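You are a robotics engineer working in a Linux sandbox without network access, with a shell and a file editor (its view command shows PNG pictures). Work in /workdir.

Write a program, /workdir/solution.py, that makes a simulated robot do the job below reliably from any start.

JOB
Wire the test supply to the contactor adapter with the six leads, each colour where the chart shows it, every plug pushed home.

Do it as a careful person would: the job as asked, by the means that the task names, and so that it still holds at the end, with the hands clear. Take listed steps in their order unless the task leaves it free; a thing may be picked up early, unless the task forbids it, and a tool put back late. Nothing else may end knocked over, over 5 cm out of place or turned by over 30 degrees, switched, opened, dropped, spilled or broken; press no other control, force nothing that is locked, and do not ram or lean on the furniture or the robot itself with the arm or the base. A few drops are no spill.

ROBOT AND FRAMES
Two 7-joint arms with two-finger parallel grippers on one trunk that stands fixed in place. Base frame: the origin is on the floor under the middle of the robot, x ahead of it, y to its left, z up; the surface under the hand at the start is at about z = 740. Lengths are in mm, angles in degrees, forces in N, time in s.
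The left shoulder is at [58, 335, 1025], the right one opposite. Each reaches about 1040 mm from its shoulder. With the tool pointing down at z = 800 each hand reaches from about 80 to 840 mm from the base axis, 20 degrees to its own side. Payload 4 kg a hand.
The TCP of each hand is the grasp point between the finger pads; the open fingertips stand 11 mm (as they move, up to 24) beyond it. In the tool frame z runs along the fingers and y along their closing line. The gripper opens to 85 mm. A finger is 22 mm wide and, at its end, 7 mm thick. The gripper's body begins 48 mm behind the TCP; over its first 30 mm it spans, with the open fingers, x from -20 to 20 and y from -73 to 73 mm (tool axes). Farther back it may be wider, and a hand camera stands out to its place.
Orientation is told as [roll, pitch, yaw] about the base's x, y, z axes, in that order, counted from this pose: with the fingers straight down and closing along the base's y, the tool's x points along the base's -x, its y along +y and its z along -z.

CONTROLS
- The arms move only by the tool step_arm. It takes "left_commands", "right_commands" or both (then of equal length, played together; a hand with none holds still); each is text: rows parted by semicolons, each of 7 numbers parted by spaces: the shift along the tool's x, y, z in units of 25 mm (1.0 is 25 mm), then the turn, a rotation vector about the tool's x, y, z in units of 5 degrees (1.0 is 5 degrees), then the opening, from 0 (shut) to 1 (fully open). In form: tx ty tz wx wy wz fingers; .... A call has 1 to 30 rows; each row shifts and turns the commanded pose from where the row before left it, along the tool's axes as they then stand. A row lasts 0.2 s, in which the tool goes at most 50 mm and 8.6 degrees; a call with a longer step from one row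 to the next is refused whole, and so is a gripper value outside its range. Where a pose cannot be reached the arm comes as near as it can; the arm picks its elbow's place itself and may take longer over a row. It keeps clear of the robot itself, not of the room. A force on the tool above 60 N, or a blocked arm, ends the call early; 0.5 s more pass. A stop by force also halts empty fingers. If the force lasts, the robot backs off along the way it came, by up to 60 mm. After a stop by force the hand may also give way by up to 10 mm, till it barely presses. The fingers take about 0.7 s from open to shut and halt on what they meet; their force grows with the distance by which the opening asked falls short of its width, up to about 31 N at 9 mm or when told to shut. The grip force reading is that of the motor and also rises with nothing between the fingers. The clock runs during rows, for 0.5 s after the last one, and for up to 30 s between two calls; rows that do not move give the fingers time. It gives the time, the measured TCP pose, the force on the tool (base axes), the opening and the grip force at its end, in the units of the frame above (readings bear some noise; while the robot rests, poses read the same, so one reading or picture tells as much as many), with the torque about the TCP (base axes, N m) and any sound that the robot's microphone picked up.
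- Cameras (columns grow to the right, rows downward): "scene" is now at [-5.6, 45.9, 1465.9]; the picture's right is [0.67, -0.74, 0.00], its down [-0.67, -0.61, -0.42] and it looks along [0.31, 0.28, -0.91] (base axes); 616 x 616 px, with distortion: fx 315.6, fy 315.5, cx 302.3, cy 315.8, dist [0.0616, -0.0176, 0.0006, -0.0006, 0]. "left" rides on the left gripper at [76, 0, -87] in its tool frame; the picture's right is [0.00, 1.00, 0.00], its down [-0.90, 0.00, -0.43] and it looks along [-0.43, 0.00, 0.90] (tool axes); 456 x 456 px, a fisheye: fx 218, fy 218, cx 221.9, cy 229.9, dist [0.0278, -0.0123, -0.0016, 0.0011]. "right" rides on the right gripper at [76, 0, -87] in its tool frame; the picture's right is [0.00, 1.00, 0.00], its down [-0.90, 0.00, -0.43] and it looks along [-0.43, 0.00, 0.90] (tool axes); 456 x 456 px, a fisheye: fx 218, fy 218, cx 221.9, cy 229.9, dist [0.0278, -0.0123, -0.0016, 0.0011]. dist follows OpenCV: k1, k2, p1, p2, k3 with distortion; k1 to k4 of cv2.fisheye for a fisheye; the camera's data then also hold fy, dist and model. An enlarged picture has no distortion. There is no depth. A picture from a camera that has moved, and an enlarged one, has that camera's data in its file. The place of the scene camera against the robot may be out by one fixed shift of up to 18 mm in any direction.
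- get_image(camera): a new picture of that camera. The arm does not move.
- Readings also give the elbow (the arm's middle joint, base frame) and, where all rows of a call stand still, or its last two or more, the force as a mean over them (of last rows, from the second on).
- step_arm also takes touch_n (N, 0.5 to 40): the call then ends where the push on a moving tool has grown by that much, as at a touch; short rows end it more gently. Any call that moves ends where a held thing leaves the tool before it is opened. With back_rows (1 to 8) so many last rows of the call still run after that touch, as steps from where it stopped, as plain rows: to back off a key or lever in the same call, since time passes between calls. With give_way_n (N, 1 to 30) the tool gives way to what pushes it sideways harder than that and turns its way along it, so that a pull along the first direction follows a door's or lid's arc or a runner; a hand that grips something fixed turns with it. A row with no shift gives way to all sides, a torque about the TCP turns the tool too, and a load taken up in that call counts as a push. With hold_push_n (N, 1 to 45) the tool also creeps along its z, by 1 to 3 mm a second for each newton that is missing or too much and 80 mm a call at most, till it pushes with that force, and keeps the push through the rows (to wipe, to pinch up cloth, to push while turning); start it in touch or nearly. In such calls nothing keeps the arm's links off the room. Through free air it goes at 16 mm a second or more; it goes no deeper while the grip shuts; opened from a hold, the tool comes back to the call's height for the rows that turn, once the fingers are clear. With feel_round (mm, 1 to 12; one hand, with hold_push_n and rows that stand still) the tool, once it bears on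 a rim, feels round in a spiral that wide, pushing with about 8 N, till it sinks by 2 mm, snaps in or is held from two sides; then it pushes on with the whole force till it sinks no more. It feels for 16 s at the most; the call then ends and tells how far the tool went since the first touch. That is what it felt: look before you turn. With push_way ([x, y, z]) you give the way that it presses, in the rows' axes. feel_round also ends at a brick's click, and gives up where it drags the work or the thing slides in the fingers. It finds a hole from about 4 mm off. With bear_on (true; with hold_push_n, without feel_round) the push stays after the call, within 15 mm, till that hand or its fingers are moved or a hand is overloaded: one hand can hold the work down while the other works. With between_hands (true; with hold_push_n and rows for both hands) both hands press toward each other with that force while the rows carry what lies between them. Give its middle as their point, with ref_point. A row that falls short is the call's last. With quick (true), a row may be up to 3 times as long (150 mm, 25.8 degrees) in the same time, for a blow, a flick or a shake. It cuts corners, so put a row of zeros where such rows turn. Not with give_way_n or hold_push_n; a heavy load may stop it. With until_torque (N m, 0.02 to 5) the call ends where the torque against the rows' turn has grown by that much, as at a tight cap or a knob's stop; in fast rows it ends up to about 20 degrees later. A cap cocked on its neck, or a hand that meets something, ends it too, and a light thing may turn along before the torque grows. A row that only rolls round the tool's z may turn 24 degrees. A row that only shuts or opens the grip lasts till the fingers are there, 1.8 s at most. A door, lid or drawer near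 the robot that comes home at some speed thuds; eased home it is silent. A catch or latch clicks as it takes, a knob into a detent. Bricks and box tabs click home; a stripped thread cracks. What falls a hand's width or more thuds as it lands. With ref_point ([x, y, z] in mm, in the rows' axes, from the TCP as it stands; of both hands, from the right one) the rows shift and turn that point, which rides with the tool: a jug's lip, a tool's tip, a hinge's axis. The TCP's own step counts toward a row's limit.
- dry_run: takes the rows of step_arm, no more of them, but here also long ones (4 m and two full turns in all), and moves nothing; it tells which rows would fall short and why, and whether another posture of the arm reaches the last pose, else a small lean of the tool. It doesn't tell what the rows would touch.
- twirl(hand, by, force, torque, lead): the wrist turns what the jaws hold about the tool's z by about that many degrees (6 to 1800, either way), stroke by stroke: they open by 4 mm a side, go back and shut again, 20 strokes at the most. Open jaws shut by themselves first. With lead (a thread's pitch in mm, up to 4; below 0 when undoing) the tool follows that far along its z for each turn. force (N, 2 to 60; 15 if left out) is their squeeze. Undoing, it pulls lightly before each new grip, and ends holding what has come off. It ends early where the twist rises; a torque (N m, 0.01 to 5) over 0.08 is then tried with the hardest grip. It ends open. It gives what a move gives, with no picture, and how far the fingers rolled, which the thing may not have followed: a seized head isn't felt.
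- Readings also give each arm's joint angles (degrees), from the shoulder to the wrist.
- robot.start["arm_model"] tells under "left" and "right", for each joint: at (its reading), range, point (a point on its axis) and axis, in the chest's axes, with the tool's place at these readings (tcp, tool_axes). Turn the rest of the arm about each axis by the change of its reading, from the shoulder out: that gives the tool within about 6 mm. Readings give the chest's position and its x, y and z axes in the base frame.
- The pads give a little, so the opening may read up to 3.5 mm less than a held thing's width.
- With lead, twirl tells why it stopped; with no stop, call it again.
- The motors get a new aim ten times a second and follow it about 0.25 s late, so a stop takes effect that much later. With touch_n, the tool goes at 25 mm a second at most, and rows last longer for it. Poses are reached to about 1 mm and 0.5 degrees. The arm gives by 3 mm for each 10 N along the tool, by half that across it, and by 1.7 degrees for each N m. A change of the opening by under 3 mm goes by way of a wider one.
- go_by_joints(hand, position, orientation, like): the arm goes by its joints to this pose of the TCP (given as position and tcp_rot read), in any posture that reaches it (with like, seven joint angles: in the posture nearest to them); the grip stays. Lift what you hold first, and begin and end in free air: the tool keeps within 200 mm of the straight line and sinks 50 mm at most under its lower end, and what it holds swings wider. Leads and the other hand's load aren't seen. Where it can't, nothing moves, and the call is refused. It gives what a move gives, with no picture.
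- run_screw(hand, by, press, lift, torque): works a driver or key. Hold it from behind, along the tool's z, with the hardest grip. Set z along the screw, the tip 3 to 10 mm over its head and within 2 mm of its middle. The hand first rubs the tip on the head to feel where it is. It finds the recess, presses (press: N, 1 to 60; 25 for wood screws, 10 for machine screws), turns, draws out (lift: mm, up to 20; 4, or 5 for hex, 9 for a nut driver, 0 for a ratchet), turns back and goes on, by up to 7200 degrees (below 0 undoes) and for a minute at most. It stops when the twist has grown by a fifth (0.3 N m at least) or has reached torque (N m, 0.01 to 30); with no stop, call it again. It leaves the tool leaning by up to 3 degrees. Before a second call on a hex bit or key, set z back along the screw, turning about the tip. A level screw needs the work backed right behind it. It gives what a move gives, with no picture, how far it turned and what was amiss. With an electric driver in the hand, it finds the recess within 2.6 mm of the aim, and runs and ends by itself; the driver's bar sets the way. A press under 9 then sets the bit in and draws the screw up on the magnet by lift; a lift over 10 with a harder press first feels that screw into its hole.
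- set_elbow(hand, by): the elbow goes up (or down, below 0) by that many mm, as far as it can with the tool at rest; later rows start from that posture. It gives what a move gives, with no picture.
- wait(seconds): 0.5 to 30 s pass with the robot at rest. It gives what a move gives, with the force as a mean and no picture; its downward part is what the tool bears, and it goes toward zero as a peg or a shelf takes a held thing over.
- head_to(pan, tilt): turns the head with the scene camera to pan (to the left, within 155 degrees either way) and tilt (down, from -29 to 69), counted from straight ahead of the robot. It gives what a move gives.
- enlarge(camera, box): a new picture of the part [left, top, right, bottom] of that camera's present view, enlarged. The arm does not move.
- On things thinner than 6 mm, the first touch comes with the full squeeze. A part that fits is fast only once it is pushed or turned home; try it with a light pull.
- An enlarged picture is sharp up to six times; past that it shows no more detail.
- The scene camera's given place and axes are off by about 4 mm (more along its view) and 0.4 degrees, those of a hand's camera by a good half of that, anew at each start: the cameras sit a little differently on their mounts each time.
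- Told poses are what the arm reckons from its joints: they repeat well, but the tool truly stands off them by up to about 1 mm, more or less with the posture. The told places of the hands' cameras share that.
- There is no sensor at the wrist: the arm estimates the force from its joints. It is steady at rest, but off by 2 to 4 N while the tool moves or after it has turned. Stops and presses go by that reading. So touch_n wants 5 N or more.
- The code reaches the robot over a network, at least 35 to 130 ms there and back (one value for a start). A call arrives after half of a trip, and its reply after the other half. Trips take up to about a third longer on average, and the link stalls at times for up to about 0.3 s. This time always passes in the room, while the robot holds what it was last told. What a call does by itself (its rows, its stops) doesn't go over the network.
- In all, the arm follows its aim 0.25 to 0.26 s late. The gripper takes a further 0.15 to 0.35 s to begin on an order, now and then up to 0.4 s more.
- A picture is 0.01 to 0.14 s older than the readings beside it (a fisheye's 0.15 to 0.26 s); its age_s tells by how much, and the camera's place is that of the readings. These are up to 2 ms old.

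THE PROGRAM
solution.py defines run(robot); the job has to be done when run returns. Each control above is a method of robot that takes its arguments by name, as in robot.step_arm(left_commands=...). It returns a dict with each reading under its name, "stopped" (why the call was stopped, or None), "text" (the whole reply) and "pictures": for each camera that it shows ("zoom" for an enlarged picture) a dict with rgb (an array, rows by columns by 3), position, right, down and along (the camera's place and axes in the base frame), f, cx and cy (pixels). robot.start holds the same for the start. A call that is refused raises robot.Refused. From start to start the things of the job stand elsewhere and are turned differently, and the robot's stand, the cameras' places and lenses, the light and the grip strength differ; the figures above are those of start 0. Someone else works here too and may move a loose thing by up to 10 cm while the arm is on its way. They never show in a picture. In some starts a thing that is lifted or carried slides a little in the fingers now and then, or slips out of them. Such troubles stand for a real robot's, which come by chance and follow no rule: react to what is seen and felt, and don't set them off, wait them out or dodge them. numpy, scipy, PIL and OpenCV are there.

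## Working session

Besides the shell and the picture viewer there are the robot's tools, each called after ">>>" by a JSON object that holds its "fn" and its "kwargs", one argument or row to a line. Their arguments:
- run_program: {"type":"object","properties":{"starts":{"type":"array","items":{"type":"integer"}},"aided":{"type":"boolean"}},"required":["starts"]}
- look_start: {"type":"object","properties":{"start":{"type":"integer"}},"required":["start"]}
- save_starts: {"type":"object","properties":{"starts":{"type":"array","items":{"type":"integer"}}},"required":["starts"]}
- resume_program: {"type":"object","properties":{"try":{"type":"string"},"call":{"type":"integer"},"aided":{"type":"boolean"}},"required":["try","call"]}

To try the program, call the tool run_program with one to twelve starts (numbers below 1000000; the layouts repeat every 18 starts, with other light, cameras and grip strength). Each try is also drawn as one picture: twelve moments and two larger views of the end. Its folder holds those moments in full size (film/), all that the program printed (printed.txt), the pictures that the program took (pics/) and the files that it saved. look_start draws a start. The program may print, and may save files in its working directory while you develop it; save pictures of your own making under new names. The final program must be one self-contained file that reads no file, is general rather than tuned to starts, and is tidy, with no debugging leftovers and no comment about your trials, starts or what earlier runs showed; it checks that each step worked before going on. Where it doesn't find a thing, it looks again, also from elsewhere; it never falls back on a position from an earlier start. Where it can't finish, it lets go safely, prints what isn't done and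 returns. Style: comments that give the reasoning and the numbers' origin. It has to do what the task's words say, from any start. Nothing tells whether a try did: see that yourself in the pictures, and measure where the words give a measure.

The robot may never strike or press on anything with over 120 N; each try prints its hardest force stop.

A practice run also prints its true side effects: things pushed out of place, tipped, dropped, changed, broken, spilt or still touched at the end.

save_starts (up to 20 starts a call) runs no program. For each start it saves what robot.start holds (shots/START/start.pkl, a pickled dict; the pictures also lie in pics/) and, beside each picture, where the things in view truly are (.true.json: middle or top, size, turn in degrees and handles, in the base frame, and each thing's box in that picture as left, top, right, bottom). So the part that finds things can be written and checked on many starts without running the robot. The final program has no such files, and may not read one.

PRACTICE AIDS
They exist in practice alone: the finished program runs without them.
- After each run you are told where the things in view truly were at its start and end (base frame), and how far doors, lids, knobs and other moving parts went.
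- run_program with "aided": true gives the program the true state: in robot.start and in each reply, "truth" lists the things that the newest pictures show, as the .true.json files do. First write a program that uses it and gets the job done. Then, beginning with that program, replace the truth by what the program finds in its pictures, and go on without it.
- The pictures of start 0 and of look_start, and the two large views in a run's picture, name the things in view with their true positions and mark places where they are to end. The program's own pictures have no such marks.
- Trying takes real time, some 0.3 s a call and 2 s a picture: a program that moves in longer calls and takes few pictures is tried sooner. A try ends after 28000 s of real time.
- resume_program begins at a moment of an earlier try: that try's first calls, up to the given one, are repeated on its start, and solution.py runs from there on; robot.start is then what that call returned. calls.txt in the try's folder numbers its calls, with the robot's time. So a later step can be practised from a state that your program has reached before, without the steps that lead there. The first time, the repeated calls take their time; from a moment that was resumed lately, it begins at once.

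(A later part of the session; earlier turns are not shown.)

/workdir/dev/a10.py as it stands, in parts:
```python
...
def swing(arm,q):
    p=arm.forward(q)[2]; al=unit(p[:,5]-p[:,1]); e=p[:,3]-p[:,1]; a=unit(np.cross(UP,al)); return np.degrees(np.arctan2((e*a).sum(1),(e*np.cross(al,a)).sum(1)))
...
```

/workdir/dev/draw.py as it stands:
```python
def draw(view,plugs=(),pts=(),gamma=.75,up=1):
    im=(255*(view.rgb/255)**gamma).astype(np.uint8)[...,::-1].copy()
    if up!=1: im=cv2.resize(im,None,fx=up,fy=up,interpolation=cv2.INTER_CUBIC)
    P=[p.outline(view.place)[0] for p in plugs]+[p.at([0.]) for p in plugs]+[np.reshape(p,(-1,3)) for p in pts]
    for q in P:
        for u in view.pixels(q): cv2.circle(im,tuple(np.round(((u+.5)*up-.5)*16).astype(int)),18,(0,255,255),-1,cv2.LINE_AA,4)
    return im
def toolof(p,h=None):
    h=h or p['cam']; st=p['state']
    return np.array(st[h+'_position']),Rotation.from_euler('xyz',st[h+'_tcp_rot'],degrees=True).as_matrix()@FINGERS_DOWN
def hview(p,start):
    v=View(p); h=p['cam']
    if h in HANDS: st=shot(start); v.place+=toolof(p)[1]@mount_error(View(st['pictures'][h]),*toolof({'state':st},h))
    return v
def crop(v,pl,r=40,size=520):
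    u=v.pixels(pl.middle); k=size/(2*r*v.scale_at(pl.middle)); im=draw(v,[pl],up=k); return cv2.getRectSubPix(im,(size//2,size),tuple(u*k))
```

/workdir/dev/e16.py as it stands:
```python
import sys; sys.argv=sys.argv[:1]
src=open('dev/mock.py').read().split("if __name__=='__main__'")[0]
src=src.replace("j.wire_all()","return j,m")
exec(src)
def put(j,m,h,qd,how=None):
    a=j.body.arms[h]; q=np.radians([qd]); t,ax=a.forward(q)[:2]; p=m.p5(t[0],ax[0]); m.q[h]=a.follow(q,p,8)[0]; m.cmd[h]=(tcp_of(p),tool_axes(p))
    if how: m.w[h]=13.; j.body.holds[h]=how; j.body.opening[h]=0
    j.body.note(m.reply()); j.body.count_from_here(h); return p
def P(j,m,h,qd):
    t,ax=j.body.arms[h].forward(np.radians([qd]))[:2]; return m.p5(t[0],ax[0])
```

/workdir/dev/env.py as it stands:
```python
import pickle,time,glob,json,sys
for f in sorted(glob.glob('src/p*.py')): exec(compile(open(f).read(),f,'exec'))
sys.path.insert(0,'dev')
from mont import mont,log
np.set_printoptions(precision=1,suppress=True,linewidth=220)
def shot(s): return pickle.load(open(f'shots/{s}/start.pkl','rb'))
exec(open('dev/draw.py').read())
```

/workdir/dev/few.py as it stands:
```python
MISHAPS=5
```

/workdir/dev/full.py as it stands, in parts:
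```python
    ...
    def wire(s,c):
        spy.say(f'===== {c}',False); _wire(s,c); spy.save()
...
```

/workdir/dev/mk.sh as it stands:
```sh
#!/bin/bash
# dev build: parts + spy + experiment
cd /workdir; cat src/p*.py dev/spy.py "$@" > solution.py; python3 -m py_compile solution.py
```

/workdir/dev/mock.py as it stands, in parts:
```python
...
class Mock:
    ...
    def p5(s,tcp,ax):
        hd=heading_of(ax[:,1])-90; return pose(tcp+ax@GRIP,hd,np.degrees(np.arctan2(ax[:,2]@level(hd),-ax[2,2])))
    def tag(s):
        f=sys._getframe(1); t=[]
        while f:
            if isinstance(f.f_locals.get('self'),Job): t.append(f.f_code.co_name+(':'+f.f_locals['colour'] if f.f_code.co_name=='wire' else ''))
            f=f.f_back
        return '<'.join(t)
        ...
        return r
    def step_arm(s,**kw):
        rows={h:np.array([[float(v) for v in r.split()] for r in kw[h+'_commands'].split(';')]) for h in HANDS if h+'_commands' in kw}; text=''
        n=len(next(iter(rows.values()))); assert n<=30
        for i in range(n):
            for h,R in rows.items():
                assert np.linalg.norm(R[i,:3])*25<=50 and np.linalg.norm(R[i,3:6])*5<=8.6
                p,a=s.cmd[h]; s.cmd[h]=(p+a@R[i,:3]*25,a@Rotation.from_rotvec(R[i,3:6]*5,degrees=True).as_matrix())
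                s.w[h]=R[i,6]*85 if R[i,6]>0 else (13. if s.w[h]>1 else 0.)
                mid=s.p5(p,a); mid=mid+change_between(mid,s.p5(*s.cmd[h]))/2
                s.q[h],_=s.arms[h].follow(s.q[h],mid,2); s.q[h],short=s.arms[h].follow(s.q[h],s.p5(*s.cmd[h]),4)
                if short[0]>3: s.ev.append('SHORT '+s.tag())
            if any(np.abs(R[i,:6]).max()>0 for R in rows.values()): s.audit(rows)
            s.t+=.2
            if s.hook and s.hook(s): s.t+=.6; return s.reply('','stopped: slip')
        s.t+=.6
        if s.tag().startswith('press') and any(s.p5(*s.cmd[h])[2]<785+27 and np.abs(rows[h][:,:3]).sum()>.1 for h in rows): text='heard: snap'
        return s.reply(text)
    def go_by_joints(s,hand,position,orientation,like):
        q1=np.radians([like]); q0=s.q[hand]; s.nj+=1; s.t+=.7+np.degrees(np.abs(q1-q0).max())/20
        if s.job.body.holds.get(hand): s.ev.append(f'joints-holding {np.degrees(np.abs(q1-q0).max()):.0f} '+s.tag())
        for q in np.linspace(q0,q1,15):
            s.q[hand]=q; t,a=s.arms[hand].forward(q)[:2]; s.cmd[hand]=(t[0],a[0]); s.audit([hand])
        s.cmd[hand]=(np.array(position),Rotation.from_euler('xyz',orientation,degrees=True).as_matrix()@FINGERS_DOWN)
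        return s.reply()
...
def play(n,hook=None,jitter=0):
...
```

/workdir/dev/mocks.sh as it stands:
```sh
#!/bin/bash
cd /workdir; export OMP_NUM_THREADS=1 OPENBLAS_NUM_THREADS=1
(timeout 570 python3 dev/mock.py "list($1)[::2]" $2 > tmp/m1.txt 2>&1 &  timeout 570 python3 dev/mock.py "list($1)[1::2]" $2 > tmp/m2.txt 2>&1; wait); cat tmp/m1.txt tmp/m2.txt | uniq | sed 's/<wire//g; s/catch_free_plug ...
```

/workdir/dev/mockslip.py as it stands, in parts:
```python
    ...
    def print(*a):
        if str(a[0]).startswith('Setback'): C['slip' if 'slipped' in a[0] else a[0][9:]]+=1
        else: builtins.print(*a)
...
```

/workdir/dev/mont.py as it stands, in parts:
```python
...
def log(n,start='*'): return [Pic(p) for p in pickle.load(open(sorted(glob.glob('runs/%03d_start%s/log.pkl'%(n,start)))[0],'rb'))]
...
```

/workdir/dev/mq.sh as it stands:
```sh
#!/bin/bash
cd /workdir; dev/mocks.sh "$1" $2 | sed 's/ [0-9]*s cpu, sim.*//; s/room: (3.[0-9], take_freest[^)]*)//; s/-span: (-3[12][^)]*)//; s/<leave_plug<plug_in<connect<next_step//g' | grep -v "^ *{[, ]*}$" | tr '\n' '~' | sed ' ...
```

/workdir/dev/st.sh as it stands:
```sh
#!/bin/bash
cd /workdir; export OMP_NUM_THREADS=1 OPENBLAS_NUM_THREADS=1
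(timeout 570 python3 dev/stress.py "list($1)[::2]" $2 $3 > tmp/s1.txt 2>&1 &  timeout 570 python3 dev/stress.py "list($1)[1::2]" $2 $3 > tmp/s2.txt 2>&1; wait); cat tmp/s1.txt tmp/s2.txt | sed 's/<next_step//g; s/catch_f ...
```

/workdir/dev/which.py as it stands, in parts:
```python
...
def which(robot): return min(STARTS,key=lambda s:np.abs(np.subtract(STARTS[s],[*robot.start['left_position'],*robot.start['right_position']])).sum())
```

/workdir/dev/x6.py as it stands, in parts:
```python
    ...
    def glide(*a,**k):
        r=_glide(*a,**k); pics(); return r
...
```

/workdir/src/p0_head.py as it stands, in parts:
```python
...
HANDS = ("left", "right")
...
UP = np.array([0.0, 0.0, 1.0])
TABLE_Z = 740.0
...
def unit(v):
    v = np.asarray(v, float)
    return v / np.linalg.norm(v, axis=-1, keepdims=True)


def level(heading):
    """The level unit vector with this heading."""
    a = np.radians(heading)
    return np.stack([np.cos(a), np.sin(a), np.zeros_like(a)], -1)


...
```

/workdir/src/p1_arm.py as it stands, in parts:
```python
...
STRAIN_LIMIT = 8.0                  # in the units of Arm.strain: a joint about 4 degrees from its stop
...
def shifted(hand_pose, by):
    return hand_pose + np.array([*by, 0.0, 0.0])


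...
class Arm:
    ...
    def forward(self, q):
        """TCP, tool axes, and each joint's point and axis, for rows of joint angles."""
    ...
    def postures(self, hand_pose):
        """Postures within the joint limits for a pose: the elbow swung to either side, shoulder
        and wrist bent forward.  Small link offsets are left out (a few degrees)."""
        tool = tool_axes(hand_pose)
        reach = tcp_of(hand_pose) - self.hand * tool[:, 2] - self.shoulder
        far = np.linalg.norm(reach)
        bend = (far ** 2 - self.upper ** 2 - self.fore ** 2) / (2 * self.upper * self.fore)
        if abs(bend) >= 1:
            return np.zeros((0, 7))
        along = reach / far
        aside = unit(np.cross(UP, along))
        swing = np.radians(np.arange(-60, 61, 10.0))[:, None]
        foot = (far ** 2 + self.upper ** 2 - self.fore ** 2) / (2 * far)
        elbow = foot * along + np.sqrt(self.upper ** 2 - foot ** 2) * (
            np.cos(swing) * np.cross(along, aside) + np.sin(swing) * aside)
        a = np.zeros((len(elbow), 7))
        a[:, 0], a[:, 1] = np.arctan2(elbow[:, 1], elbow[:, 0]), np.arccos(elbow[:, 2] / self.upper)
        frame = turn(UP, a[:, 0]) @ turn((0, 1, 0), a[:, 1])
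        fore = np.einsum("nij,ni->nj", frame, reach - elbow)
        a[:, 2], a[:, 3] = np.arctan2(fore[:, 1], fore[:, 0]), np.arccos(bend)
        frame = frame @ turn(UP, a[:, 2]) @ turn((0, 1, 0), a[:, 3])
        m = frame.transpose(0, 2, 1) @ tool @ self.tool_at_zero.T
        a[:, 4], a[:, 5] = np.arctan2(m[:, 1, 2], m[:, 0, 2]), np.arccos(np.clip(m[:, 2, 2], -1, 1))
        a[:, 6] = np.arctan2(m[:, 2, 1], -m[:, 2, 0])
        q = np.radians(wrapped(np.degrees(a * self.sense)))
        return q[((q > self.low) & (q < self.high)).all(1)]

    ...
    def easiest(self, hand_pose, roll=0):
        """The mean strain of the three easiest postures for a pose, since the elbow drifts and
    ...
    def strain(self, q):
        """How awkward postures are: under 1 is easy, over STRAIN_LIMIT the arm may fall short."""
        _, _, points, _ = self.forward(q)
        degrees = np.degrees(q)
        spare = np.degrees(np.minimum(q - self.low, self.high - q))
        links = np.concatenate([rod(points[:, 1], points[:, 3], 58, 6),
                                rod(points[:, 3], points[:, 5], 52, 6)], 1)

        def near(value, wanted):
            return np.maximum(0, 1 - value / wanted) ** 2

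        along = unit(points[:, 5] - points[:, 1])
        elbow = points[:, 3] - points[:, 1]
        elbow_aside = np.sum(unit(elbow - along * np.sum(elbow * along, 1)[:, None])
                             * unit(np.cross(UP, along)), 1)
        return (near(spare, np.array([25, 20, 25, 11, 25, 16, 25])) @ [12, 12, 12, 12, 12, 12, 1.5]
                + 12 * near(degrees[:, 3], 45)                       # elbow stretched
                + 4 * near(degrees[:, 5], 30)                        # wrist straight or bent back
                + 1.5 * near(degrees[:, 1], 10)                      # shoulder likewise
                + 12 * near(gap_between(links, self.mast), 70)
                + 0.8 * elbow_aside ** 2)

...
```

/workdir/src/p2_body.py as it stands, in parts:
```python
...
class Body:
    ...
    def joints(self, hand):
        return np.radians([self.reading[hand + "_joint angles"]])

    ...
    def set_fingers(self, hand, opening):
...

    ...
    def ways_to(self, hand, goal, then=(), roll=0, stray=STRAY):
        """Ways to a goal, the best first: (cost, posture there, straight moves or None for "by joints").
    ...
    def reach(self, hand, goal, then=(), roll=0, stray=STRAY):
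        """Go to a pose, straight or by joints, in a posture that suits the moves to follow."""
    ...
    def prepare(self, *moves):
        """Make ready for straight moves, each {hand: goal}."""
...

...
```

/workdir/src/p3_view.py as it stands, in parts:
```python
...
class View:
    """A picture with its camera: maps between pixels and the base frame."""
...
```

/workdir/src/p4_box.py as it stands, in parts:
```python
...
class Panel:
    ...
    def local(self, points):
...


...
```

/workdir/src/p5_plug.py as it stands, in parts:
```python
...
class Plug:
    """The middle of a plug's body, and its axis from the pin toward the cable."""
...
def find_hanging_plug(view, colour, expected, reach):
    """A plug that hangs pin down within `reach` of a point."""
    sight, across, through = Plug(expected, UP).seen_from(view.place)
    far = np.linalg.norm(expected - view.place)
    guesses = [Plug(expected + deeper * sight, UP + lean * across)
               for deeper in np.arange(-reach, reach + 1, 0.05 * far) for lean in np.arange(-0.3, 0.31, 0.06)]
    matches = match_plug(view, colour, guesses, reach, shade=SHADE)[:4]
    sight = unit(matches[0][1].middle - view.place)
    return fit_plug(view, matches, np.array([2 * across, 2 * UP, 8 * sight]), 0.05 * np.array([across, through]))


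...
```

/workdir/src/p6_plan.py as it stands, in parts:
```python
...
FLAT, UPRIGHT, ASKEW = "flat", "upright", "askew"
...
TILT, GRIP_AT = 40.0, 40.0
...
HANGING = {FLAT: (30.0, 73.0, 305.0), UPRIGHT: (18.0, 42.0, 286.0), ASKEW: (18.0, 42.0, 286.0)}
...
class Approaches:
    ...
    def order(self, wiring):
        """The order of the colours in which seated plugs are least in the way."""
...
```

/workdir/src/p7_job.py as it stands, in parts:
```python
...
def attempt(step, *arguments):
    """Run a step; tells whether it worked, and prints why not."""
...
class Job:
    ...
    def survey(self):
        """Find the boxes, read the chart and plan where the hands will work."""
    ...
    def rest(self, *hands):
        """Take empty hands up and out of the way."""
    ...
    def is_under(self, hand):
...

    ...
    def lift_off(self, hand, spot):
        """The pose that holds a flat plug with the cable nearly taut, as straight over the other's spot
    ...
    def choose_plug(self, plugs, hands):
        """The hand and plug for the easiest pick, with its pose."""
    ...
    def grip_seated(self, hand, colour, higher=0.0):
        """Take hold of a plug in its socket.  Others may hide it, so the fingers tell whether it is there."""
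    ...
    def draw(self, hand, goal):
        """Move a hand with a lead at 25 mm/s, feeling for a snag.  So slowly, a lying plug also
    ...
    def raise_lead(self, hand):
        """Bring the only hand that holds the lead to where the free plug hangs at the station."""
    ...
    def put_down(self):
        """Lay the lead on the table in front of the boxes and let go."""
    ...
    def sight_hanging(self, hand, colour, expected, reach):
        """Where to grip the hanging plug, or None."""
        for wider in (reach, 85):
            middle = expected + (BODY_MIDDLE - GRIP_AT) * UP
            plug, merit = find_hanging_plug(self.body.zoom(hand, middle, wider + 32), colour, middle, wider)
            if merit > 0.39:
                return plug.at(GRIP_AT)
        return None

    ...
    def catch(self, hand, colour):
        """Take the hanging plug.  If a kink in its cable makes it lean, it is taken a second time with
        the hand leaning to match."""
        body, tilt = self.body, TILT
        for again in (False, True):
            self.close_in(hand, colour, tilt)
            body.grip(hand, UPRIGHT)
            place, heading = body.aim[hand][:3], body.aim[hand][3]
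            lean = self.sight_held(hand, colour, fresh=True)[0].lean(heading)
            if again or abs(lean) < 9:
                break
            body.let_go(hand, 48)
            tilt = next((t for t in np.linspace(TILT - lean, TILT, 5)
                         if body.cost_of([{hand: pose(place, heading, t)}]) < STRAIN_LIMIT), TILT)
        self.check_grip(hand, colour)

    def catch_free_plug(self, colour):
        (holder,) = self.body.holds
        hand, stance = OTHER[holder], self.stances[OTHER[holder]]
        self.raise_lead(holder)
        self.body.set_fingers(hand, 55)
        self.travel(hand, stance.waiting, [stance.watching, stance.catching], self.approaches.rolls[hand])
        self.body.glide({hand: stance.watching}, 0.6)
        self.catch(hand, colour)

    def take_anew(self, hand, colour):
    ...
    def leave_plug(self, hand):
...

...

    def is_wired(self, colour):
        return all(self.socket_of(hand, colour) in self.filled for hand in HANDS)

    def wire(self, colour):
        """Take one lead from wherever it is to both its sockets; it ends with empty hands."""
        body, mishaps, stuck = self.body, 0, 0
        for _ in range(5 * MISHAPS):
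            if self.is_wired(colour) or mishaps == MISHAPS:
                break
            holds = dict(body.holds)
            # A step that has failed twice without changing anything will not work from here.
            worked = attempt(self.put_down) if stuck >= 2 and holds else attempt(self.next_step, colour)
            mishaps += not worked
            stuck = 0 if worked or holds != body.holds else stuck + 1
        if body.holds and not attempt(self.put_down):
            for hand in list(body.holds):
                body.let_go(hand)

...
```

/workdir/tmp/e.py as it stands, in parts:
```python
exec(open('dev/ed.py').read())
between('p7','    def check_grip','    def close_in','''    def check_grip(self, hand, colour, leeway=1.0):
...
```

```bash
cd /workdir && cat > dev/e17.py <<'EOF'
exec(open('dev/e16.py').read())
for n in range(18):
    j,m=play(n); print(n,j.bench.local(j.station)[:2],[(round(t.catching[3]-j.bench.heading),round(t.holding[FLAT][3]-j.bench.heading)) for t in j.stances.values()],list(j.approaches.rolls.values()),' '.join(c[:4] for c in j.approaches.order(j.wiring)))
EOF
export OMP_NUM_THREADS=1 OPENBLAS_NUM_THREADS=1; python3 dev/e17.py > tmp/before.txt
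cat > tmp/ed.py <<'EOF'
exec(open('dev/ed.py').read())
sub('p1','''        """Postures within the joint limits for a pose: the elbow swung to either side, shoulder
        and wrist bent forward.  Small link offsets are left out (a few degrees)."""''','''        """Postures within the joint limits for a pose: the elbow swung to either side, the shoulder
        facing the hand and the wrist bent forward.  Small link offsets are left out (a few degrees)."""''')
sub('p1','''        a = np.zeros((len(elbow), 7))
        a[:, 0], a[:, 1] = np.arctan2(elbow[:, 1], elbow[:, 0]), np.arccos(elbow[:, 2] / self.upper)
''','''        a, forward = np.zeros((len(elbow), 7)), np.copysign(1, elbow[:, :2] @ reach[:2])
        a[:, 0] = np.arctan2(forward * elbow[:, 1], forward * elbow[:, 0])
        a[:, 1] = forward * np.arccos(elbow[:, 2] / self.upper)
''')
sub('p1','''        return (near(spare,''','''        facing = np.sum(level(self.sense[0] * degrees[:, 0]) * unit(along * [1, 1, 0]), 1)
        return (near(spare,''')
sub('p1','''                + 1.5 * near(degrees[:, 1], 10)                      # shoulder likewise
''','''                + 1.5 * near(np.abs(degrees[:, 1]), 10)              # upper arm upright
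                + 12 * np.minimum(0, facing) ** 2                    # shoulder turned away: no way down
''')
EOF
python3 tmp/ed.py; python3 dev/e17.py > tmp/after.txt; cat tmp/before.txt; diff tmp/before.txt tmp/after.txt
```

```text
0 [-113. -100.] [(-70, -70), (40, 40)] [-1, 1] blac brow grey red gree blue
1 [-111.4  -50. ] [(-20, -20), (40, 40)] [-1, 1] blac grey brow red gree blue
2 [-113.9    0. ] [(-20, -20), (30, 30)] [-1, 1] blac grey red brow gree blue
3 [-115.  -50.] [(-70, -70), (40, 40)] [-1, 1] blac grey brow red gree blue
4 [-110.4    0. ] [(-20, -20), (30, 30)] [-1, 1] blac grey brow red gree blue
5 [-114.2    0. ] [(-30, -30), (20, 20)] [-1, 1] blac grey red brow gree blue
6 [-111.1    0. ] [(-30, -30), (20, 20)] [-1, 1] blac grey red brow gree blue
7 [-116.4    0. ] [(-20, -20), (30, 30)] [-1, 1] blac grey red brow gree blue
8 [-110.  -50.] [(-20, -20), (30, 30)] [-1, 1] blac grey brow red gree blue
9 [-116.7   -0. ] [(-30, -30), (20, 20)] [-1, 1] blac grey brow red gree blue
10 [-116.4   -0. ] [(-30, -30), (20, 20)] [-1, 1] blac grey brow red gree blue
11 [-117.5   -0. ] [(-20, -35), (20, 20)] [1, 1] blac grey brow gree blue red
12 [-110.4    0. ] [(-10, -10), (40, 40)] [-1, 1] blac grey brow red gree blue
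13 [-110.5   -0. ] [(-20, -20), (20, 20)] [1, 1] blac grey brow gree blue red
14 [-113.   -0.] [(-20, -35), (10, 25)] [1, 1] blac grey brow gree blue red
15 [-115.3    0. ] [(-30, -30), (20, 20)] [-1, 1] blac grey red brow gree blue
16 [-110.   -0.] [(-20, -35), (20, 20)] [1, 1] blac grey brow gree blue red
17 [-115.3  -50. ] [(-10, -10), (40, 40)] [-1, 1] blac grey red brow gree blue
```

```bash
cd /workdir && cat > tmp/ed.py <<'EOF'
exec(open('dev/ed.py').read())
between('p7','    def lift_off(self, hand, spot):','    def choose_plug(','''    def lift_off(self, hand, spot):
        """Bring a flat plug over the station.  The hand turns round while the other plug lies at its spot
        on the table, where it cannot swing, and then raises it from as straight above as the arm can come."""
        body, roll, holding = self.body, self.approaches.rolls[hand], self.stances[hand].holding[FLAT]
        nearly_taut = shifted(holding, (TABLE_Z - 14 - self.station[2]) * UP)
        for share in np.linspace(1, 0, 11):
            start = shifted(nearly_taut, share * (spot - self.station) * [1, 1, 0])
            top = shifted(start, 90 * UP)
            if (max(body.arms[hand].easiest(p, roll)[0] for p in (start, top)) < 3
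                    and next(body.ways_to(hand, start, [top], roll, 70))[0] < STRAIN_LIMIT):
                break
        body.reach(hand, start, [top], roll, stray=70)
        self.draw(hand, top)
        body.prepare({hand: holding})
        body.glide({hand: holding}, 3.2, ease=1)

''')
between('p7','        # The hand turns round while the free plug lies on the table, where it cannot swing.\n','\n    def grip_seated(','''        self.lift_off(hand, plug.middle + HANGING[FLAT][1] * plug.axis)
''')
EOF
cat dev/ed.py; python3 tmp/ed.py; grep -n "self.draw_free(hand)" -A6 src/p7_job.py
cat > tmp/t.py <<'EOF'
exec(open('dev/e16.py').read())
for n,h,q in [(5,'right',[-26,4,-34,104,2,73,-54]),(5,'left',[14,52,-26,58,35,66,115]),(14,'right',[51,6,50,103,-4,74,14]),(16,'right',[62,5,55,104,-4,73,-22]),(3,'left',[12,5,6,102,0,73,3])]:
    j,m=play(n); j.rest(*HANDS); p=put(j,m,h,q,FLAT); print('==',n,h,p)
    for name in('step_arm','go_by_joints'):
        def wrap(f,name):
            def g(**k):
                r=f(**k); print('   ',name[:4],m.tag()[:30],m.p5(*m.cmd[h]),np.degrees(m.q[h][0]).round(),j.body.arms[h].strain(m.q[h])); return r
            return g
        setattr(m,name,wrap(getattr(m,name),name))
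    attempt(j.lift_off,h,p[:3]-73*level(p[3])); print(m.ev,m.worst['-strain'])
EOF
python3 tmp/t.py
```

```text
def sub(f,a,b):
    import glob
    f=f if '/' in f else glob.glob(f'src/{f}*.py')[0]
    s=open(f).read(); assert s.count(a)==1,(f,s.count(a),a); open(f,'w').write(s.replace(a,b))
def between(f,a,z,b):
    """replace from a up to (not including) z"""
    import glob
    f=f if '/' in f else glob.glob(f'src/{f}*.py')[0]
    s=open(f).read(); assert s.count(a)==1,(f,s.count(a),a); i=s.index(a); j=s.index(z,i+len(a)) if z else len(s); open(f,'w').write(s[:i]+b+s[j:])
313:        self.draw_free(hand)
314-        self.lift_off(hand, plug.middle + HANGING[FLAT][1] * plug.axis)
315-
316-    def grip_seated(self, hand, colour, higher=0.0):
317-        """Take hold of a plug in its socket.  Others may hide it, so the fingers tell whether it is there."""
318-        body = self.body
319-        body.opening[hand] = AJAR
== 5 right [ 374.3 -294.  1028.  -225.5    0.4]
    step lift_off [ 366.8 -304.6 1029.5 -125.2   15.2] [-24.  15. -48.  97.  18.  86.  26.] [0.]
    step lift_off [ 359.4 -315.2 1031.   -25.    30. ] [-17. -19. -30. 127.  12.  46. 135.] [0.1]
    step draw<lift_off [ 359.4 -315.2 1121.   -25.    30. ] [-15. -22. -24. 112.   9.  63. 143.] [0.1]
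    step lift_off [ 509.6  -50.9 1148.   -25.    30. ] [ 18.  29. -57.  67.  55.  97.  90.] [0.2]
[] (-1.4, 'lift_off')
== 5 left [701.5  98.1 889.9  23.3  15.3]
    step lift_off [ 615.   134.6  960.5 -205.8    0. ] [16. 42. -7. 59.  5. 80.  4.] [0.]
    step lift_off [ 615.6  139.7 1031.   -75.    30. ] [  8.  30.   8.  75. -35.  70. -96.] [0.]
    step draw<lift_off [ 615.6  139.7 1121.   -75.    30. ] [   8.   28.    9.   61.  -33.   83. -104.] [0.]
    step lift_off [ 556.8  -11.2 1148.   -75.    30. ] [  26.   25.    8.   61.  -28.   77. -123.] [0.]
[] (-0.3, 'lift_off')
== 14 right [ 392.7 -295.7 1027.9 -166.     1. ]
    step lift_off [ 392.6 -288.8 1029.5  -70.5   15.5] [ 54.   4.  35. 106.  14.  71.  86.] [0.6]
    step lift_off [ 392.5 -281.9 1031.    25.    30. ] [ 74. -32.  47. 128.  32.  47. 163.] [0.8]
    step draw<lift_off [ 392.5 -281.9 1121.    25.    30. ] [ 74. -33.  39. 113.  27.  64. 166.] [1.]
    step lift_off [ 348.8  -38.4 1148.    25.    30. ] [ 78.  -8.  17. 100.  21.  64. 139.] [0.1]
[] (-1.3, 'lift_off')
== 16 right [ 386.4 -261.  1028.7 -196.1   -0.3]
    step lift_off [ 387.2 -283.6 1029.8  -88.    14.9] [ 56.   7.  39. 103.  10.  76.  72.] [0.1]
    step lift_off [ 388.  -306.1 1031.    20.    30. ] [ 75. -36.  46. 129.  38.  51. 154.] [0.5]
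    step draw<lift_off [ 388.  -306.1 1121.    20.    30. ] [ 75. -36.  38. 114.  32.  68. 158.] [0.7]
    step lift_off [ 379.4  -35.5 1148.    20.    30. ] [ 82.  -4.  25.  97.  21.  64. 138.] [0.5]
[] (-1.4, 'lift_off')
== 3 left [ 396.5  293.2 1028.6 -189.     0. ]
    step lift_off [ 443.7  350.4 1031.   -70.    30. ] [ -4.  12.  29. 103. -36.  77. -66.] [0.]
    step draw<lift_off [ 443.7  350.4 1121.   -70.    30. ] [ -3.   8.  29.  90. -33.  90. -76.] [0.1]
    step lift_off [ 396.   320.1 1148.   -70.    30. ] [ -0.  -1.  27.  94. -29.  91. -82.] [1.3]
[] (-1.5, 'lift_off')
```

```bash
cd /workdir && cat > tmp/ed.py <<'EOF'
exec(open('dev/ed.py').read())
sub('p1','''                + 12 * np.minimum(0, facing) ** 2 ''','''                + 12 * near(degrees[:, 1] + 40, 25)                  # or far back, with the hand at the shoulder
                + 12 * np.minimum(0, facing) ** 2 ''')
sub('p5','''    guesses = [Plug(expected + deeper * sight, UP + lean * across)
               for deeper in np.arange(-reach, reach + 1, 0.05 * far) for lean in np.arange(-0.3, 0.31, 0.06)]
''','''    steps = max(5, int(reach / 6))       # a kink that sets a plug far aside also makes it lean, by up to 40 degrees
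    guesses = [Plug(expected + deeper * sight, UP + 0.06 * step * across)
               for deeper in np.arange(-reach, reach + 1, 0.05 * far) for step in range(-steps, steps + 1)]
''')
sub('p7','''            if merit > 0.39:
''','''            if merit > 0.39 and np.linalg.norm(plug.middle - self.station) < 90:     # the seated ones are farther
''')
sub('p7','''        self.raise_lead(holder)
        self.body.set_fingers(hand, 55)
''','''        self.raise_lead(holder)
        if body.arms[holder].strain(body.joints(holder))[0] > STRAIN_LIMIT / 2:
            # Once both hands hold the lead, an arm can no longer swing wide to change its posture.
            attempt(body.reach, holder, body.aim[holder], [self.stances[holder].abreast], rolls[holder], np.inf)
        body.set_fingers(hand, 55)
''')
sub('p7','''        (holder,) = self.body.holds
''','''        body, rolls = self.body, self.approaches.rolls
        (holder,) = body.holds
''')
sub('p7','''stance.catching], self.approaches.rolls[hand])
        self.body.glide({hand: stance.watching}, 0.6)''','''stance.catching], rolls[hand])
        body.glide({hand: stance.watching}, 0.6)''')
sub('p7','''    def is_wired(self, colour):''','''    def step_back(self):
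        """Give up one hold on the lead.  It is laid down only if that is the last, since that kinks it."""
        holds = self.body.holds
        if len(holds) == 1:
            self.put_down()
        else:
            self.leave_plug(max(holds, key=lambda hand: (self.is_under(hand), holds[hand] != UPRIGHT)))

    def is_wired(self, colour):''')
sub('p7','worked = attempt(self.put_down) if','worked = attempt(self.step_back) if')
EOF
python3 tmp/ed.py; cat dev/mont.py; cat > tmp/t.py <<'EOF'
exec(open('dev/env.py').read())
L=log('42_885839'); st=np.array([563.4,-84.6,834.])
for i in [102,103,107,147,149,151,153,155,157,159,161,163,165]:
    v=View(L[i]); t=time.time(); p,m=find_hanging_plug(v,'black',st,85); print(i,p.middle-st,p.axis*100,round(m,2),round(time.time()-t,1))
EOF
python3 tmp/t.py
```

```text
import sys,pickle,cv2,numpy as np,glob
def mont(ims,cols=4,size=456,out='tmp/a.png',labels=None):
    t=[]
    for k,i in enumerate(ims):
        f=size/max(i.shape[:2]); i=cv2.resize(i,None,fx=f,fy=f,interpolation=cv2.INTER_AREA)
        o=np.zeros((size,size,3),np.uint8); o[:min(size,i.shape[0]),:min(size,i.shape[1])]=i[:size,:size]
        cv2.putText(o,str(labels[k]) if labels else str(k),(4,16),0,0.5,(0,255,255),1,cv2.LINE_AA); t.append(o)
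    while len(t)%cols: t.append(np.zeros_like(t[0]))
    cv2.imwrite(out,np.vstack([np.hstack(t[i:i+cols]) for i in range(0,len(t),cols)]))
class Pic(dict):
    def __missing__(s,k):
        if k!='rgb': raise KeyError(k)
        return cv2.imdecode(s['png'],1)
def log(n,start='*'): return [Pic(p) for p in pickle.load(open(sorted(glob.glob('runs/%03d_start%s/log.pkl'%(n,start)))[0],'rb'))]
if __name__=='__main__':
    a=sys.argv[1].split('_')
    L=log(int(a[0]),*a[1:])
    idx=eval(sys.argv[2]) if len(sys.argv)>2 and sys.argv[2] else range(len(L))
    if isinstance(idx,str): idx=[i for i,p in enumerate(L) if idx in p['tag']]
    mont([L[i]['rgb'][...,::-1].copy() for i in idx],int(sys.argv[3]) if len(sys.argv)>3 else 4,int(sys.argv[4]) if len(sys.argv)>4 else 456,labels=[f"{i} {L[i]['tag']} {L[i].get('cam','')}" for i in idx])Traceback (most recent call last):
  File "/workdir/tmp/t.py", line 2, in <module>
    L=log('42_885839'); st=np.array([563.4,-84.6,834.])
  File "/workdir/dev/mont.py", line 14, in log
    def log(n,start='*'): return [Pic(p) for p in pickle.load(open(sorted(glob.glob('runs/%03d_start%s/log.pkl'%(n,start)))[0],'rb'))]
                                                                                    ~~~~~~~~~~~~~~~~~~~~~~~~~~~^~~~~~~~~~
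TypeError: %d format: a real number is required, not str
```

```bash
cd /workdir && sed -i "s/log('42_885839')/log(42,885839)/" tmp/t.py && python3 tmp/t.py
```

```text
102 [ 84.3  36.4 -14.3] [18.3 29.3 93.8] 0.38 3.8
103 [ 94.4  34.2 -18.2] [18.4 28.7 94. ] 0.4 3.5
107 [-5.2 57.5 10.5] [15.7 20.  96.7] 0.71 2.6
147 [-10.   -0.4   5.2] [-28.5 -43.8  85.3] 0.6 1.8
149 [  1.5 -36.7   7.9] [ -6.3 -44.4  89.4] 0.46 3.6
151 [ -9.4 -15.1   3.9] [-10.3 -42.   90.2] 0.42 4.1
153 [-19.7  -8.7   1.9] [-11.  -42.5  89.9] 0.51 2.1
155 [-19.7 -10.3   3.1] [-15.9 -41.5  89.6] 0.57 2.3
157 [-23.8 -10.3   5.1] [-26.3 -39.9  87.8] 0.62 2.9
159 [-20.2 -12.3   2.9] [-26.7 -38.8  88.2] 0.58 2.5
161 [-16.5 -10.7   4.1] [-33.3 -35.2  87.5] 0.59 2.9
163 [-20.9 -12.2   3. ] [-26.2 -39.6  88. ] 0.58 2.6
165 [ -8.5 -15.9   4.1] [-24.2 -44.8  86.1] 0.62 3.0
```

```bash
cd /workdir && cat > tmp/t.py <<'EOF'
import glob,re,numpy as np
for f in sorted(glob.glob('runs/03[89]*/trace.txt')+glob.glob('runs/04*/trace.txt')):
    L=open(f).read().split('\n')
    for i,l in enumerate(L):
        if 'set_fingers<let_go' in l and 'find_held' in L[i-1] and 'catch' in L[i-2]:
            n=0; P=[]; k=i+1
            while k<len(L) and 'find_held' not in L[k] and 'Setback' not in L[k]:
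                m=re.search(r'close_in<catch \| \w \[(.*?)\] \[(.*?)\]',L[k])
                if m: P.append(eval(m[1])+eval(m[2]))
                k+=1
            P=np.array(P)
            def lean(s):
                m=re.search(r'ax \[(.*?)\]',s)
                if not m: return None
                a=np.array(m[1].split(),float); h=np.radians(P[0,4]); return round(np.degrees(np.arcsin(a[0]*np.cos(h)+a[1]*np.sin(h))))
            if len(P): print(f[5:22],l.split()[0],'lean',lean(L[i-1]),'tilt',-P[0,3],'moves',len(P),'went',np.linalg.norm(P[-1,:3]-P[0,:3]).round(),'then',lean(L[k]))
EOF
python3 tmp/t.py
```

```text
041_start4/trace. #296 lean -10 tilt 50.0 moves 2 went 4.0 then -3
041_start6/trace. #265 lean 12 tilt 28.0 moves 9 went 28.0 then 12
042_start304594/t #263 lean -15 tilt 55.0 moves 1 went 0.0 then -16
042_start312123/t #285 lean 12 tilt 28.0 moves 9 went 59.0 then -9
042_start312123/t #319 lean -20 tilt 60.0 moves 3 went 6.0 then -13
042_start312123/t #395 lean -24 tilt 64.0 moves 9 went 62.0 then -32
042_start779969/t #124 lean -14 tilt 54.0 moves 2 went 2.0 then -7
042_start825290/t #244 lean 10 tilt 30.0 moves 1 went 0.0 then 11
042_start885839/t #460 lean 12 tilt 27.0 moves 9 went 54.0 then None
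042_start885839/t #493 lean 11 tilt 29.0 moves 9 went 54.0 then 16
```

```bash
cd /workdir && cat > tmp/ed.py <<'EOF'
exec(open('dev/ed.py').read())
sub('p7','''            tilt = next((t for t in np.linspace(TILT - lean, TILT, 5)
''','''            # Under 32 degrees the hand's back would push the cable along ahead of it.
            tilt = next((t for t in np.linspace(max(32, TILT - 0.8 * lean), TILT, 5)
''')
EOF
python3 tmp/ed.py; time dev/mq.sh "range(18)" 1
```

```text
0 2 4 6 8 10 12 14 16 1 3 5 7 9 11
     {arms: (21.8, travel<cfp<next_step:green_all), } 13
     {arms: (24.3, travel<cfp<next_step:grey_all), , } 15 17
real	3m31.219s
user	6m55.327s
sys	0m1.593s
```

```bash
cd /workdir && time dev/st.sh "range(18)" 18 2 | grep -v "bad 0"; cat dev/which.py dev/x5.py
```

```text
1 16 [-139. 282.] -58 3 [the left arm NW] {} 5s
layout 1 bad 1 of 18
STARTS={0: [402.5, 578.6, 1086.5, 375.1, 26.8, 1109.9], 1: [470.9, 271.9, 1096.3, 518.7, -162.0, 1015.8], 2: [435.7, 147.3, 1048.7, 471.5, -269.9, 1074.7], 3: [430.4, 456.8, 1081.4, 452.1, 83.9, 1053.8], 4: [518.8, 161.5, 1006.8, 453.2, -300.0, 1077.4], 5: [525.5, 138.8, 1030.7, 473.6, -268.3, 1005.3], 6: [442.1, 126.8, 1046.2, 494.6, -225.1, 1049.0], 7: [452.4, 80.6, 1049.0, 444.0, -313.3, 1101.2], 8: [517.8, 163.0, 1028.0, 412.1, -203.5, 1099.8], 9: [491.9, 231.9, 1012.3, 421.3, -182.2, 1088.8], 10: [499.5, 214.9, 1020.7, 487.7, -240.9, 1037.3], 11: [428.0, 167.9, 1070.5, 481.0, -252.4, 1012.1], 12: [534.9, 95.1, 1022.0, 446.6, -310.7, 1060.0], 13: [503.8, 203.4, 1008.4, 504.2, -204.3, 1015.0], 14: [446.2, 110.8, 1094.8, 463.6, -283.6, 1082.4], 15: [450.7, 90.4, 1104.2, 474.3, -266.5, 1073.7], 16: [498.9, 215.2, 1020.7, 503.3, -203.6, 1025.5], 17: [441.0, 130.3, 1063.1, 437.6, -323.3, 1084.8]}
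def which(robot): return min(STARTS,key=lambda s:np.abs(np.subtract(STARTS[s],[*robot.start['left_position'],*robot.start['right_position']])).sum())
def MAIN(robot):
    c={0:'grey',11:'black',13:'brown',16:'grey',4:'grey',3:'grey'}[which(robot)]
    job=Job(robot); job.survey(); job.rest(*HANDS); body=job.body
    _draw=job.draw
    def draw(hand,goal):
        _draw(hand,goal); print('drawn to',goal.round(),job.bench.local(goal[:3]).round())
        body.zoom(OTHER[hand],np.array([*goal[:2],850]),200)
    job.draw=draw
    attempt(job.pick_up,c)
    body.zoom('scene',job.bench.point(-150,0,-45),330)
    attempt(job.catch_free_plug,c)
real	6m24.511s
user	12m28.544s
sys	0m7.718s
```

```bash
cd /workdir && cat > dev/x7.py <<'EOF'
def MAIN(robot):
    job=Job(robot); job.survey(); job.rest(*HANDS)
    job.wire({3:'brown',0:'grey'}.get(which(robot),'black'))
EOF
dev/mk.sh dev/full.py dev/few.py dev/which.py dev/x7.py
```

```text
(no output)
```

>>> {"fn": "run_program", "kwargs": {
  "starts": [885839,312123,45014,304594],
  "aided": true
}}

```text
start 885839: the program ran to its end; ended at 174 s after 77 calls; force stops 0; side effects: none; picture: runs/043_start885839/film.png
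truly, at the start (base frame, mm): red lead middle [647.0, 160.0, 743.0]; red plug middle [738.0, 99.0, 746.0], turned -136.0 degrees; red plug middle [707.0, 68.0, 746.0], turned -136.0 degrees; grey lead middle [580.0, 127.0, 743.0]; grey plug middle [670.0, 65.0, 746.0], turned -136.0 degrees; grey plug middle [638.0, 34.0, 746.0], turned -136.0 degrees; green lead middle [531.0, 36.0, 743.0]; green plug middle [619.0, -29.0, 746.0], turned -138.0 degrees; green plug middle [586.0, -58.0, 746.0], turned -138.0 degrees; brown lead middle [456.0, 1.0, 743.0]; brown plug middle [526.0, -83.0, 746.0], turned -152.0 degrees; brown plug middle [487.0, -104.0, 746.0], turned -152.0 degrees; blue lead middle [374.0, -138.0, 743.0]; blue plug middle [477.0, -176.0, 746.0], turned -122.0 degrees; blue plug middle [453.0, -214.0, 746.0], turned -122.0 degrees; black lead middle [315.0, -207.0, 743.0]
truly, at the end (base frame, mm): red lead middle [647.0, 160.0, 743.0]; red plug middle [738.0, 99.0, 746.0], turned -136.0 degrees; red plug middle [707.0, 68.0, 746.0], turned -136.0 degrees; grey lead middle [580.0, 127.0, 743.0]; grey plug middle [670.0, 65.0, 746.0], turned -136.0 degrees; grey plug middle [638.0, 34.0, 746.0], turned -136.0 degrees; green lead middle [531.0, 36.0, 743.0]; green plug middle [619.0, -29.0, 746.0], turned -138.0 degrees; green plug middle [586.0, -58.0, 746.0], turned -138.0 degrees; brown lead middle [456.0, 1.0, 743.0]; brown plug middle [526.0, -83.0, 746.0], turned -152.0 degrees; brown plug middle [487.0, -104.0, 746.0], turned -152.0 degrees; blue lead middle [374.0, -138.0, 743.0]; blue plug middle [477.0, -176.0, 746.0], turned -122.0 degrees; blue plug middle [453.0, -214.0, 746.0], turned -122.0 degrees; black lead middle [654.0,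 -217.0, 886.0]

start 312123: the program ran to its end; ended at 162 s after 72 calls; force stops 0; side effects: none; picture: runs/043_start312123/film.png
truly, at the start (base frame, mm): red lead middle [229.0, 531.0, 743.0]; red plug middle [342.0, 544.0, 746.0], turned -96.0 degrees; red plug middle [329.0, 503.0, 746.0], turned -90.0 degrees; grey lead middle [227.0, 476.0, 743.0]; grey plug middle [335.0, 456.0, 746.0], turned -110.0 degrees; grey plug middle [319.0, 416.0, 746.0], turned -116.0 degrees; green lead middle [309.0, 361.0, 743.0]; green plug middle [417.0, 377.0, 746.0], turned -93.0 degrees; green plug middle [415.0, 333.0, 746.0], turned -93.0 degrees; brown lead middle [288.0, 282.0, 743.0]; brown plug middle [398.0, 285.0, 746.0], turned -100.0 degrees; brown plug middle [390.0, 242.0, 746.0], turned -100.0 degrees; blue lead middle [318.0, 136.0, 743.0]; blue plug middle [418.0, 179.0, 746.0], turned -77.0 degrees; blue plug middle [428.0, 136.0, 746.0], turned -78.0 degrees; black lead middle [318.0, 73.0, 743.0]
truly, at the end (base frame, mm): red lead middle [229.0, 531.0, 743.0]; red plug middle [342.0, 544.0, 746.0], turned -96.0 degrees; red plug middle [329.0, 503.0, 746.0], turned -90.0 degrees; grey lead middle [227.0, 476.0, 743.0]; grey plug middle [335.0, 456.0, 746.0], turned -110.0 degrees; grey plug middle [319.0, 416.0, 746.0], turned -116.0 degrees; green lead middle [309.0, 361.0, 743.0]; green plug middle [417.0, 377.0, 746.0], turned -93.0 degrees; green plug middle [415.0, 333.0, 746.0], turned -93.0 degrees; brown lead middle [541.0, 324.0, 893.0]; brown plug middle [544.0, 411.0, 800.0], turned -14.0 degrees; brown plug middle [557.0, 258.0, 800.0], turned -174.0 degrees; blue lead middle [318.0, 136.0, 743.0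]; blue plug middle [418.0, 179.0, 746.0], turned -77.0 degrees; blue plug middle [428.0, 136.0, 746.0], turned -78.0 degrees; black lead middle [318.0, 73.0, 743.0]

start 45014: the program ran to its end; ended at 188 s after 80 calls; force stops 0; side effects: none; picture: runs/043_start45014/film.png
truly, at the start (base frame, mm): red lead middle [275.0, 273.0, 743.0]; red plug middle [381.0, 244.0, 746.0], turned -117.0 degrees; red plug middle [361.0, 205.0, 746.0], turned -117.0 degrees; grey lead middle [291.0, 116.0, 743.0]; grey plug middle [398.0, 140.0, 746.0], turned -89.0 degrees; grey plug middle [399.0, 96.0, 746.0], turned -89.0 degrees; green lead middle [261.0, 36.0, 743.0]; green plug middle [370.0, 51.0, 746.0], turned -93.0 degrees; green plug middle [367.0, 7.0, 746.0], turned -93.0 degrees; brown lead middle [314.0, -72.0, 743.0]; brown plug middle [422.0, -52.0, 746.0], turned -91.0 degrees; brown plug middle [421.0, -96.0, 746.0], turned -91.0 degrees; blue lead middle [317.0, -137.0, 743.0]; blue plug middle [426.0, -135.0, 746.0], turned -100.0 degrees; blue plug middle [419.0, -178.0, 746.0], turned -100.0 degrees; black lead middle [291.0, -297.0, 743.0]
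truly, at the end (base frame, mm): red lead middle [275.0, 273.0, 743.0]; red plug middle [381.0, 244.0, 746.0], turned -117.0 degrees; red plug middle [361.0, 205.0, 746.0], turned -117.0 degrees; grey lead middle [291.0, 116.0, 743.0]; grey plug middle [398.0, 140.0, 746.0], turned -89.0 degrees; grey plug middle [399.0, 96.0, 746.0], turned -89.0 degrees; green lead middle [261.0, 36.0, 743.0]; green plug middle [370.0, 51.0, 746.0], turned -93.0 degrees; green plug middle [367.0, 7.0, 746.0], turned -93.0 degrees; brown lead middle [314.0, -72.0, 743.0]; brown plug middle [422.0, -52.0, 746.0], turned -91.0 degrees; brown plug middle [421.0, -96.0, 746.0], turned -91.0 degrees; blue lead middle [317.0, -137.0, 743.0]; blue plug middle [426.0, -135.0, 746.0], turned -100.0 degrees; blue plug middle [419.0, -178.0, 746.0], turned -101.0 degrees; black lead middle [581.0, -35.0, 882.0]

start 304594: the program ran to its end; ended at 190 s after 85 calls; force stops 0; side effects: none; picture: runs/043_start304594/film.png
truly, at the start (base frame, mm): red lead middle [306.0, 235.0, 743.0]; red plug middle [403.0, 286.0, 746.0], turned -74.0 degrees; red plug middle [415.0, 244.0, 746.0], turned -74.0 degrees; grey lead middle [250.0, 86.0, 744.0]; grey plug middle [324.0, 165.0, 746.0], turned -55.0 degrees; grey plug middle [352.0, 129.0, 746.0], turned -55.0 degrees; green lead middle [281.0, 78.0, 744.0]; green plug middle [391.0, 80.0, 746.0], turned -101.0 degrees; green plug middle [383.0, 36.0, 746.0], turned -100.0 degrees; brown lead middle [292.0, -78.0, 743.0]; brown plug middle [395.0, -41.0, 746.0], turned -82.0 degrees; brown plug middle [401.0, -84.0, 746.0], turned -82.0 degrees; blue lead middle [290.0, -124.0, 746.0]; blue plug middle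 [394.0, -112.0, 747.0], turned 104.0 degrees; blue plug middle [391.0, -153.0, 746.0], turned 67.0 degrees; black lead middle [283.0, -212.0, 743.0]
truly, at the end (base frame, mm): red lead middle [306.0, 235.0, 743.0]; red plug middle [403.0, 286.0, 746.0], turned -74.0 degrees; red plug middle [415.0, 244.0, 746.0], turned -74.0 degrees; grey lead middle [250.0, 86.0, 744.0]; grey plug middle [324.0, 165.0, 746.0], turned -55.0 degrees; grey plug middle [352.0, 129.0, 746.0], turned -55.0 degrees; green lead middle [281.0, 78.0, 744.0]; green plug middle [391.0, 80.0, 746.0], turned -101.0 degrees; green plug middle [383.0, 36.0, 746.0], turned -100.0 degrees; brown lead middle [292.0, -78.0, 743.0]; brown plug middle [395.0, -41.0, 746.0], turned -82.0 degrees; brown plug middle [401.0, -84.0, 746.0], turned -82.0 degrees; blue lead middle [290.0, -124.0, 746.0]; blue plug middle [394.0, -112.0, 747.0], turned 104.0 degrees; blue plug middle [391.0, -153.0, 746.0], turned 67.0 degrees; black lead middle [589.0, -35.0, 879.0]
```

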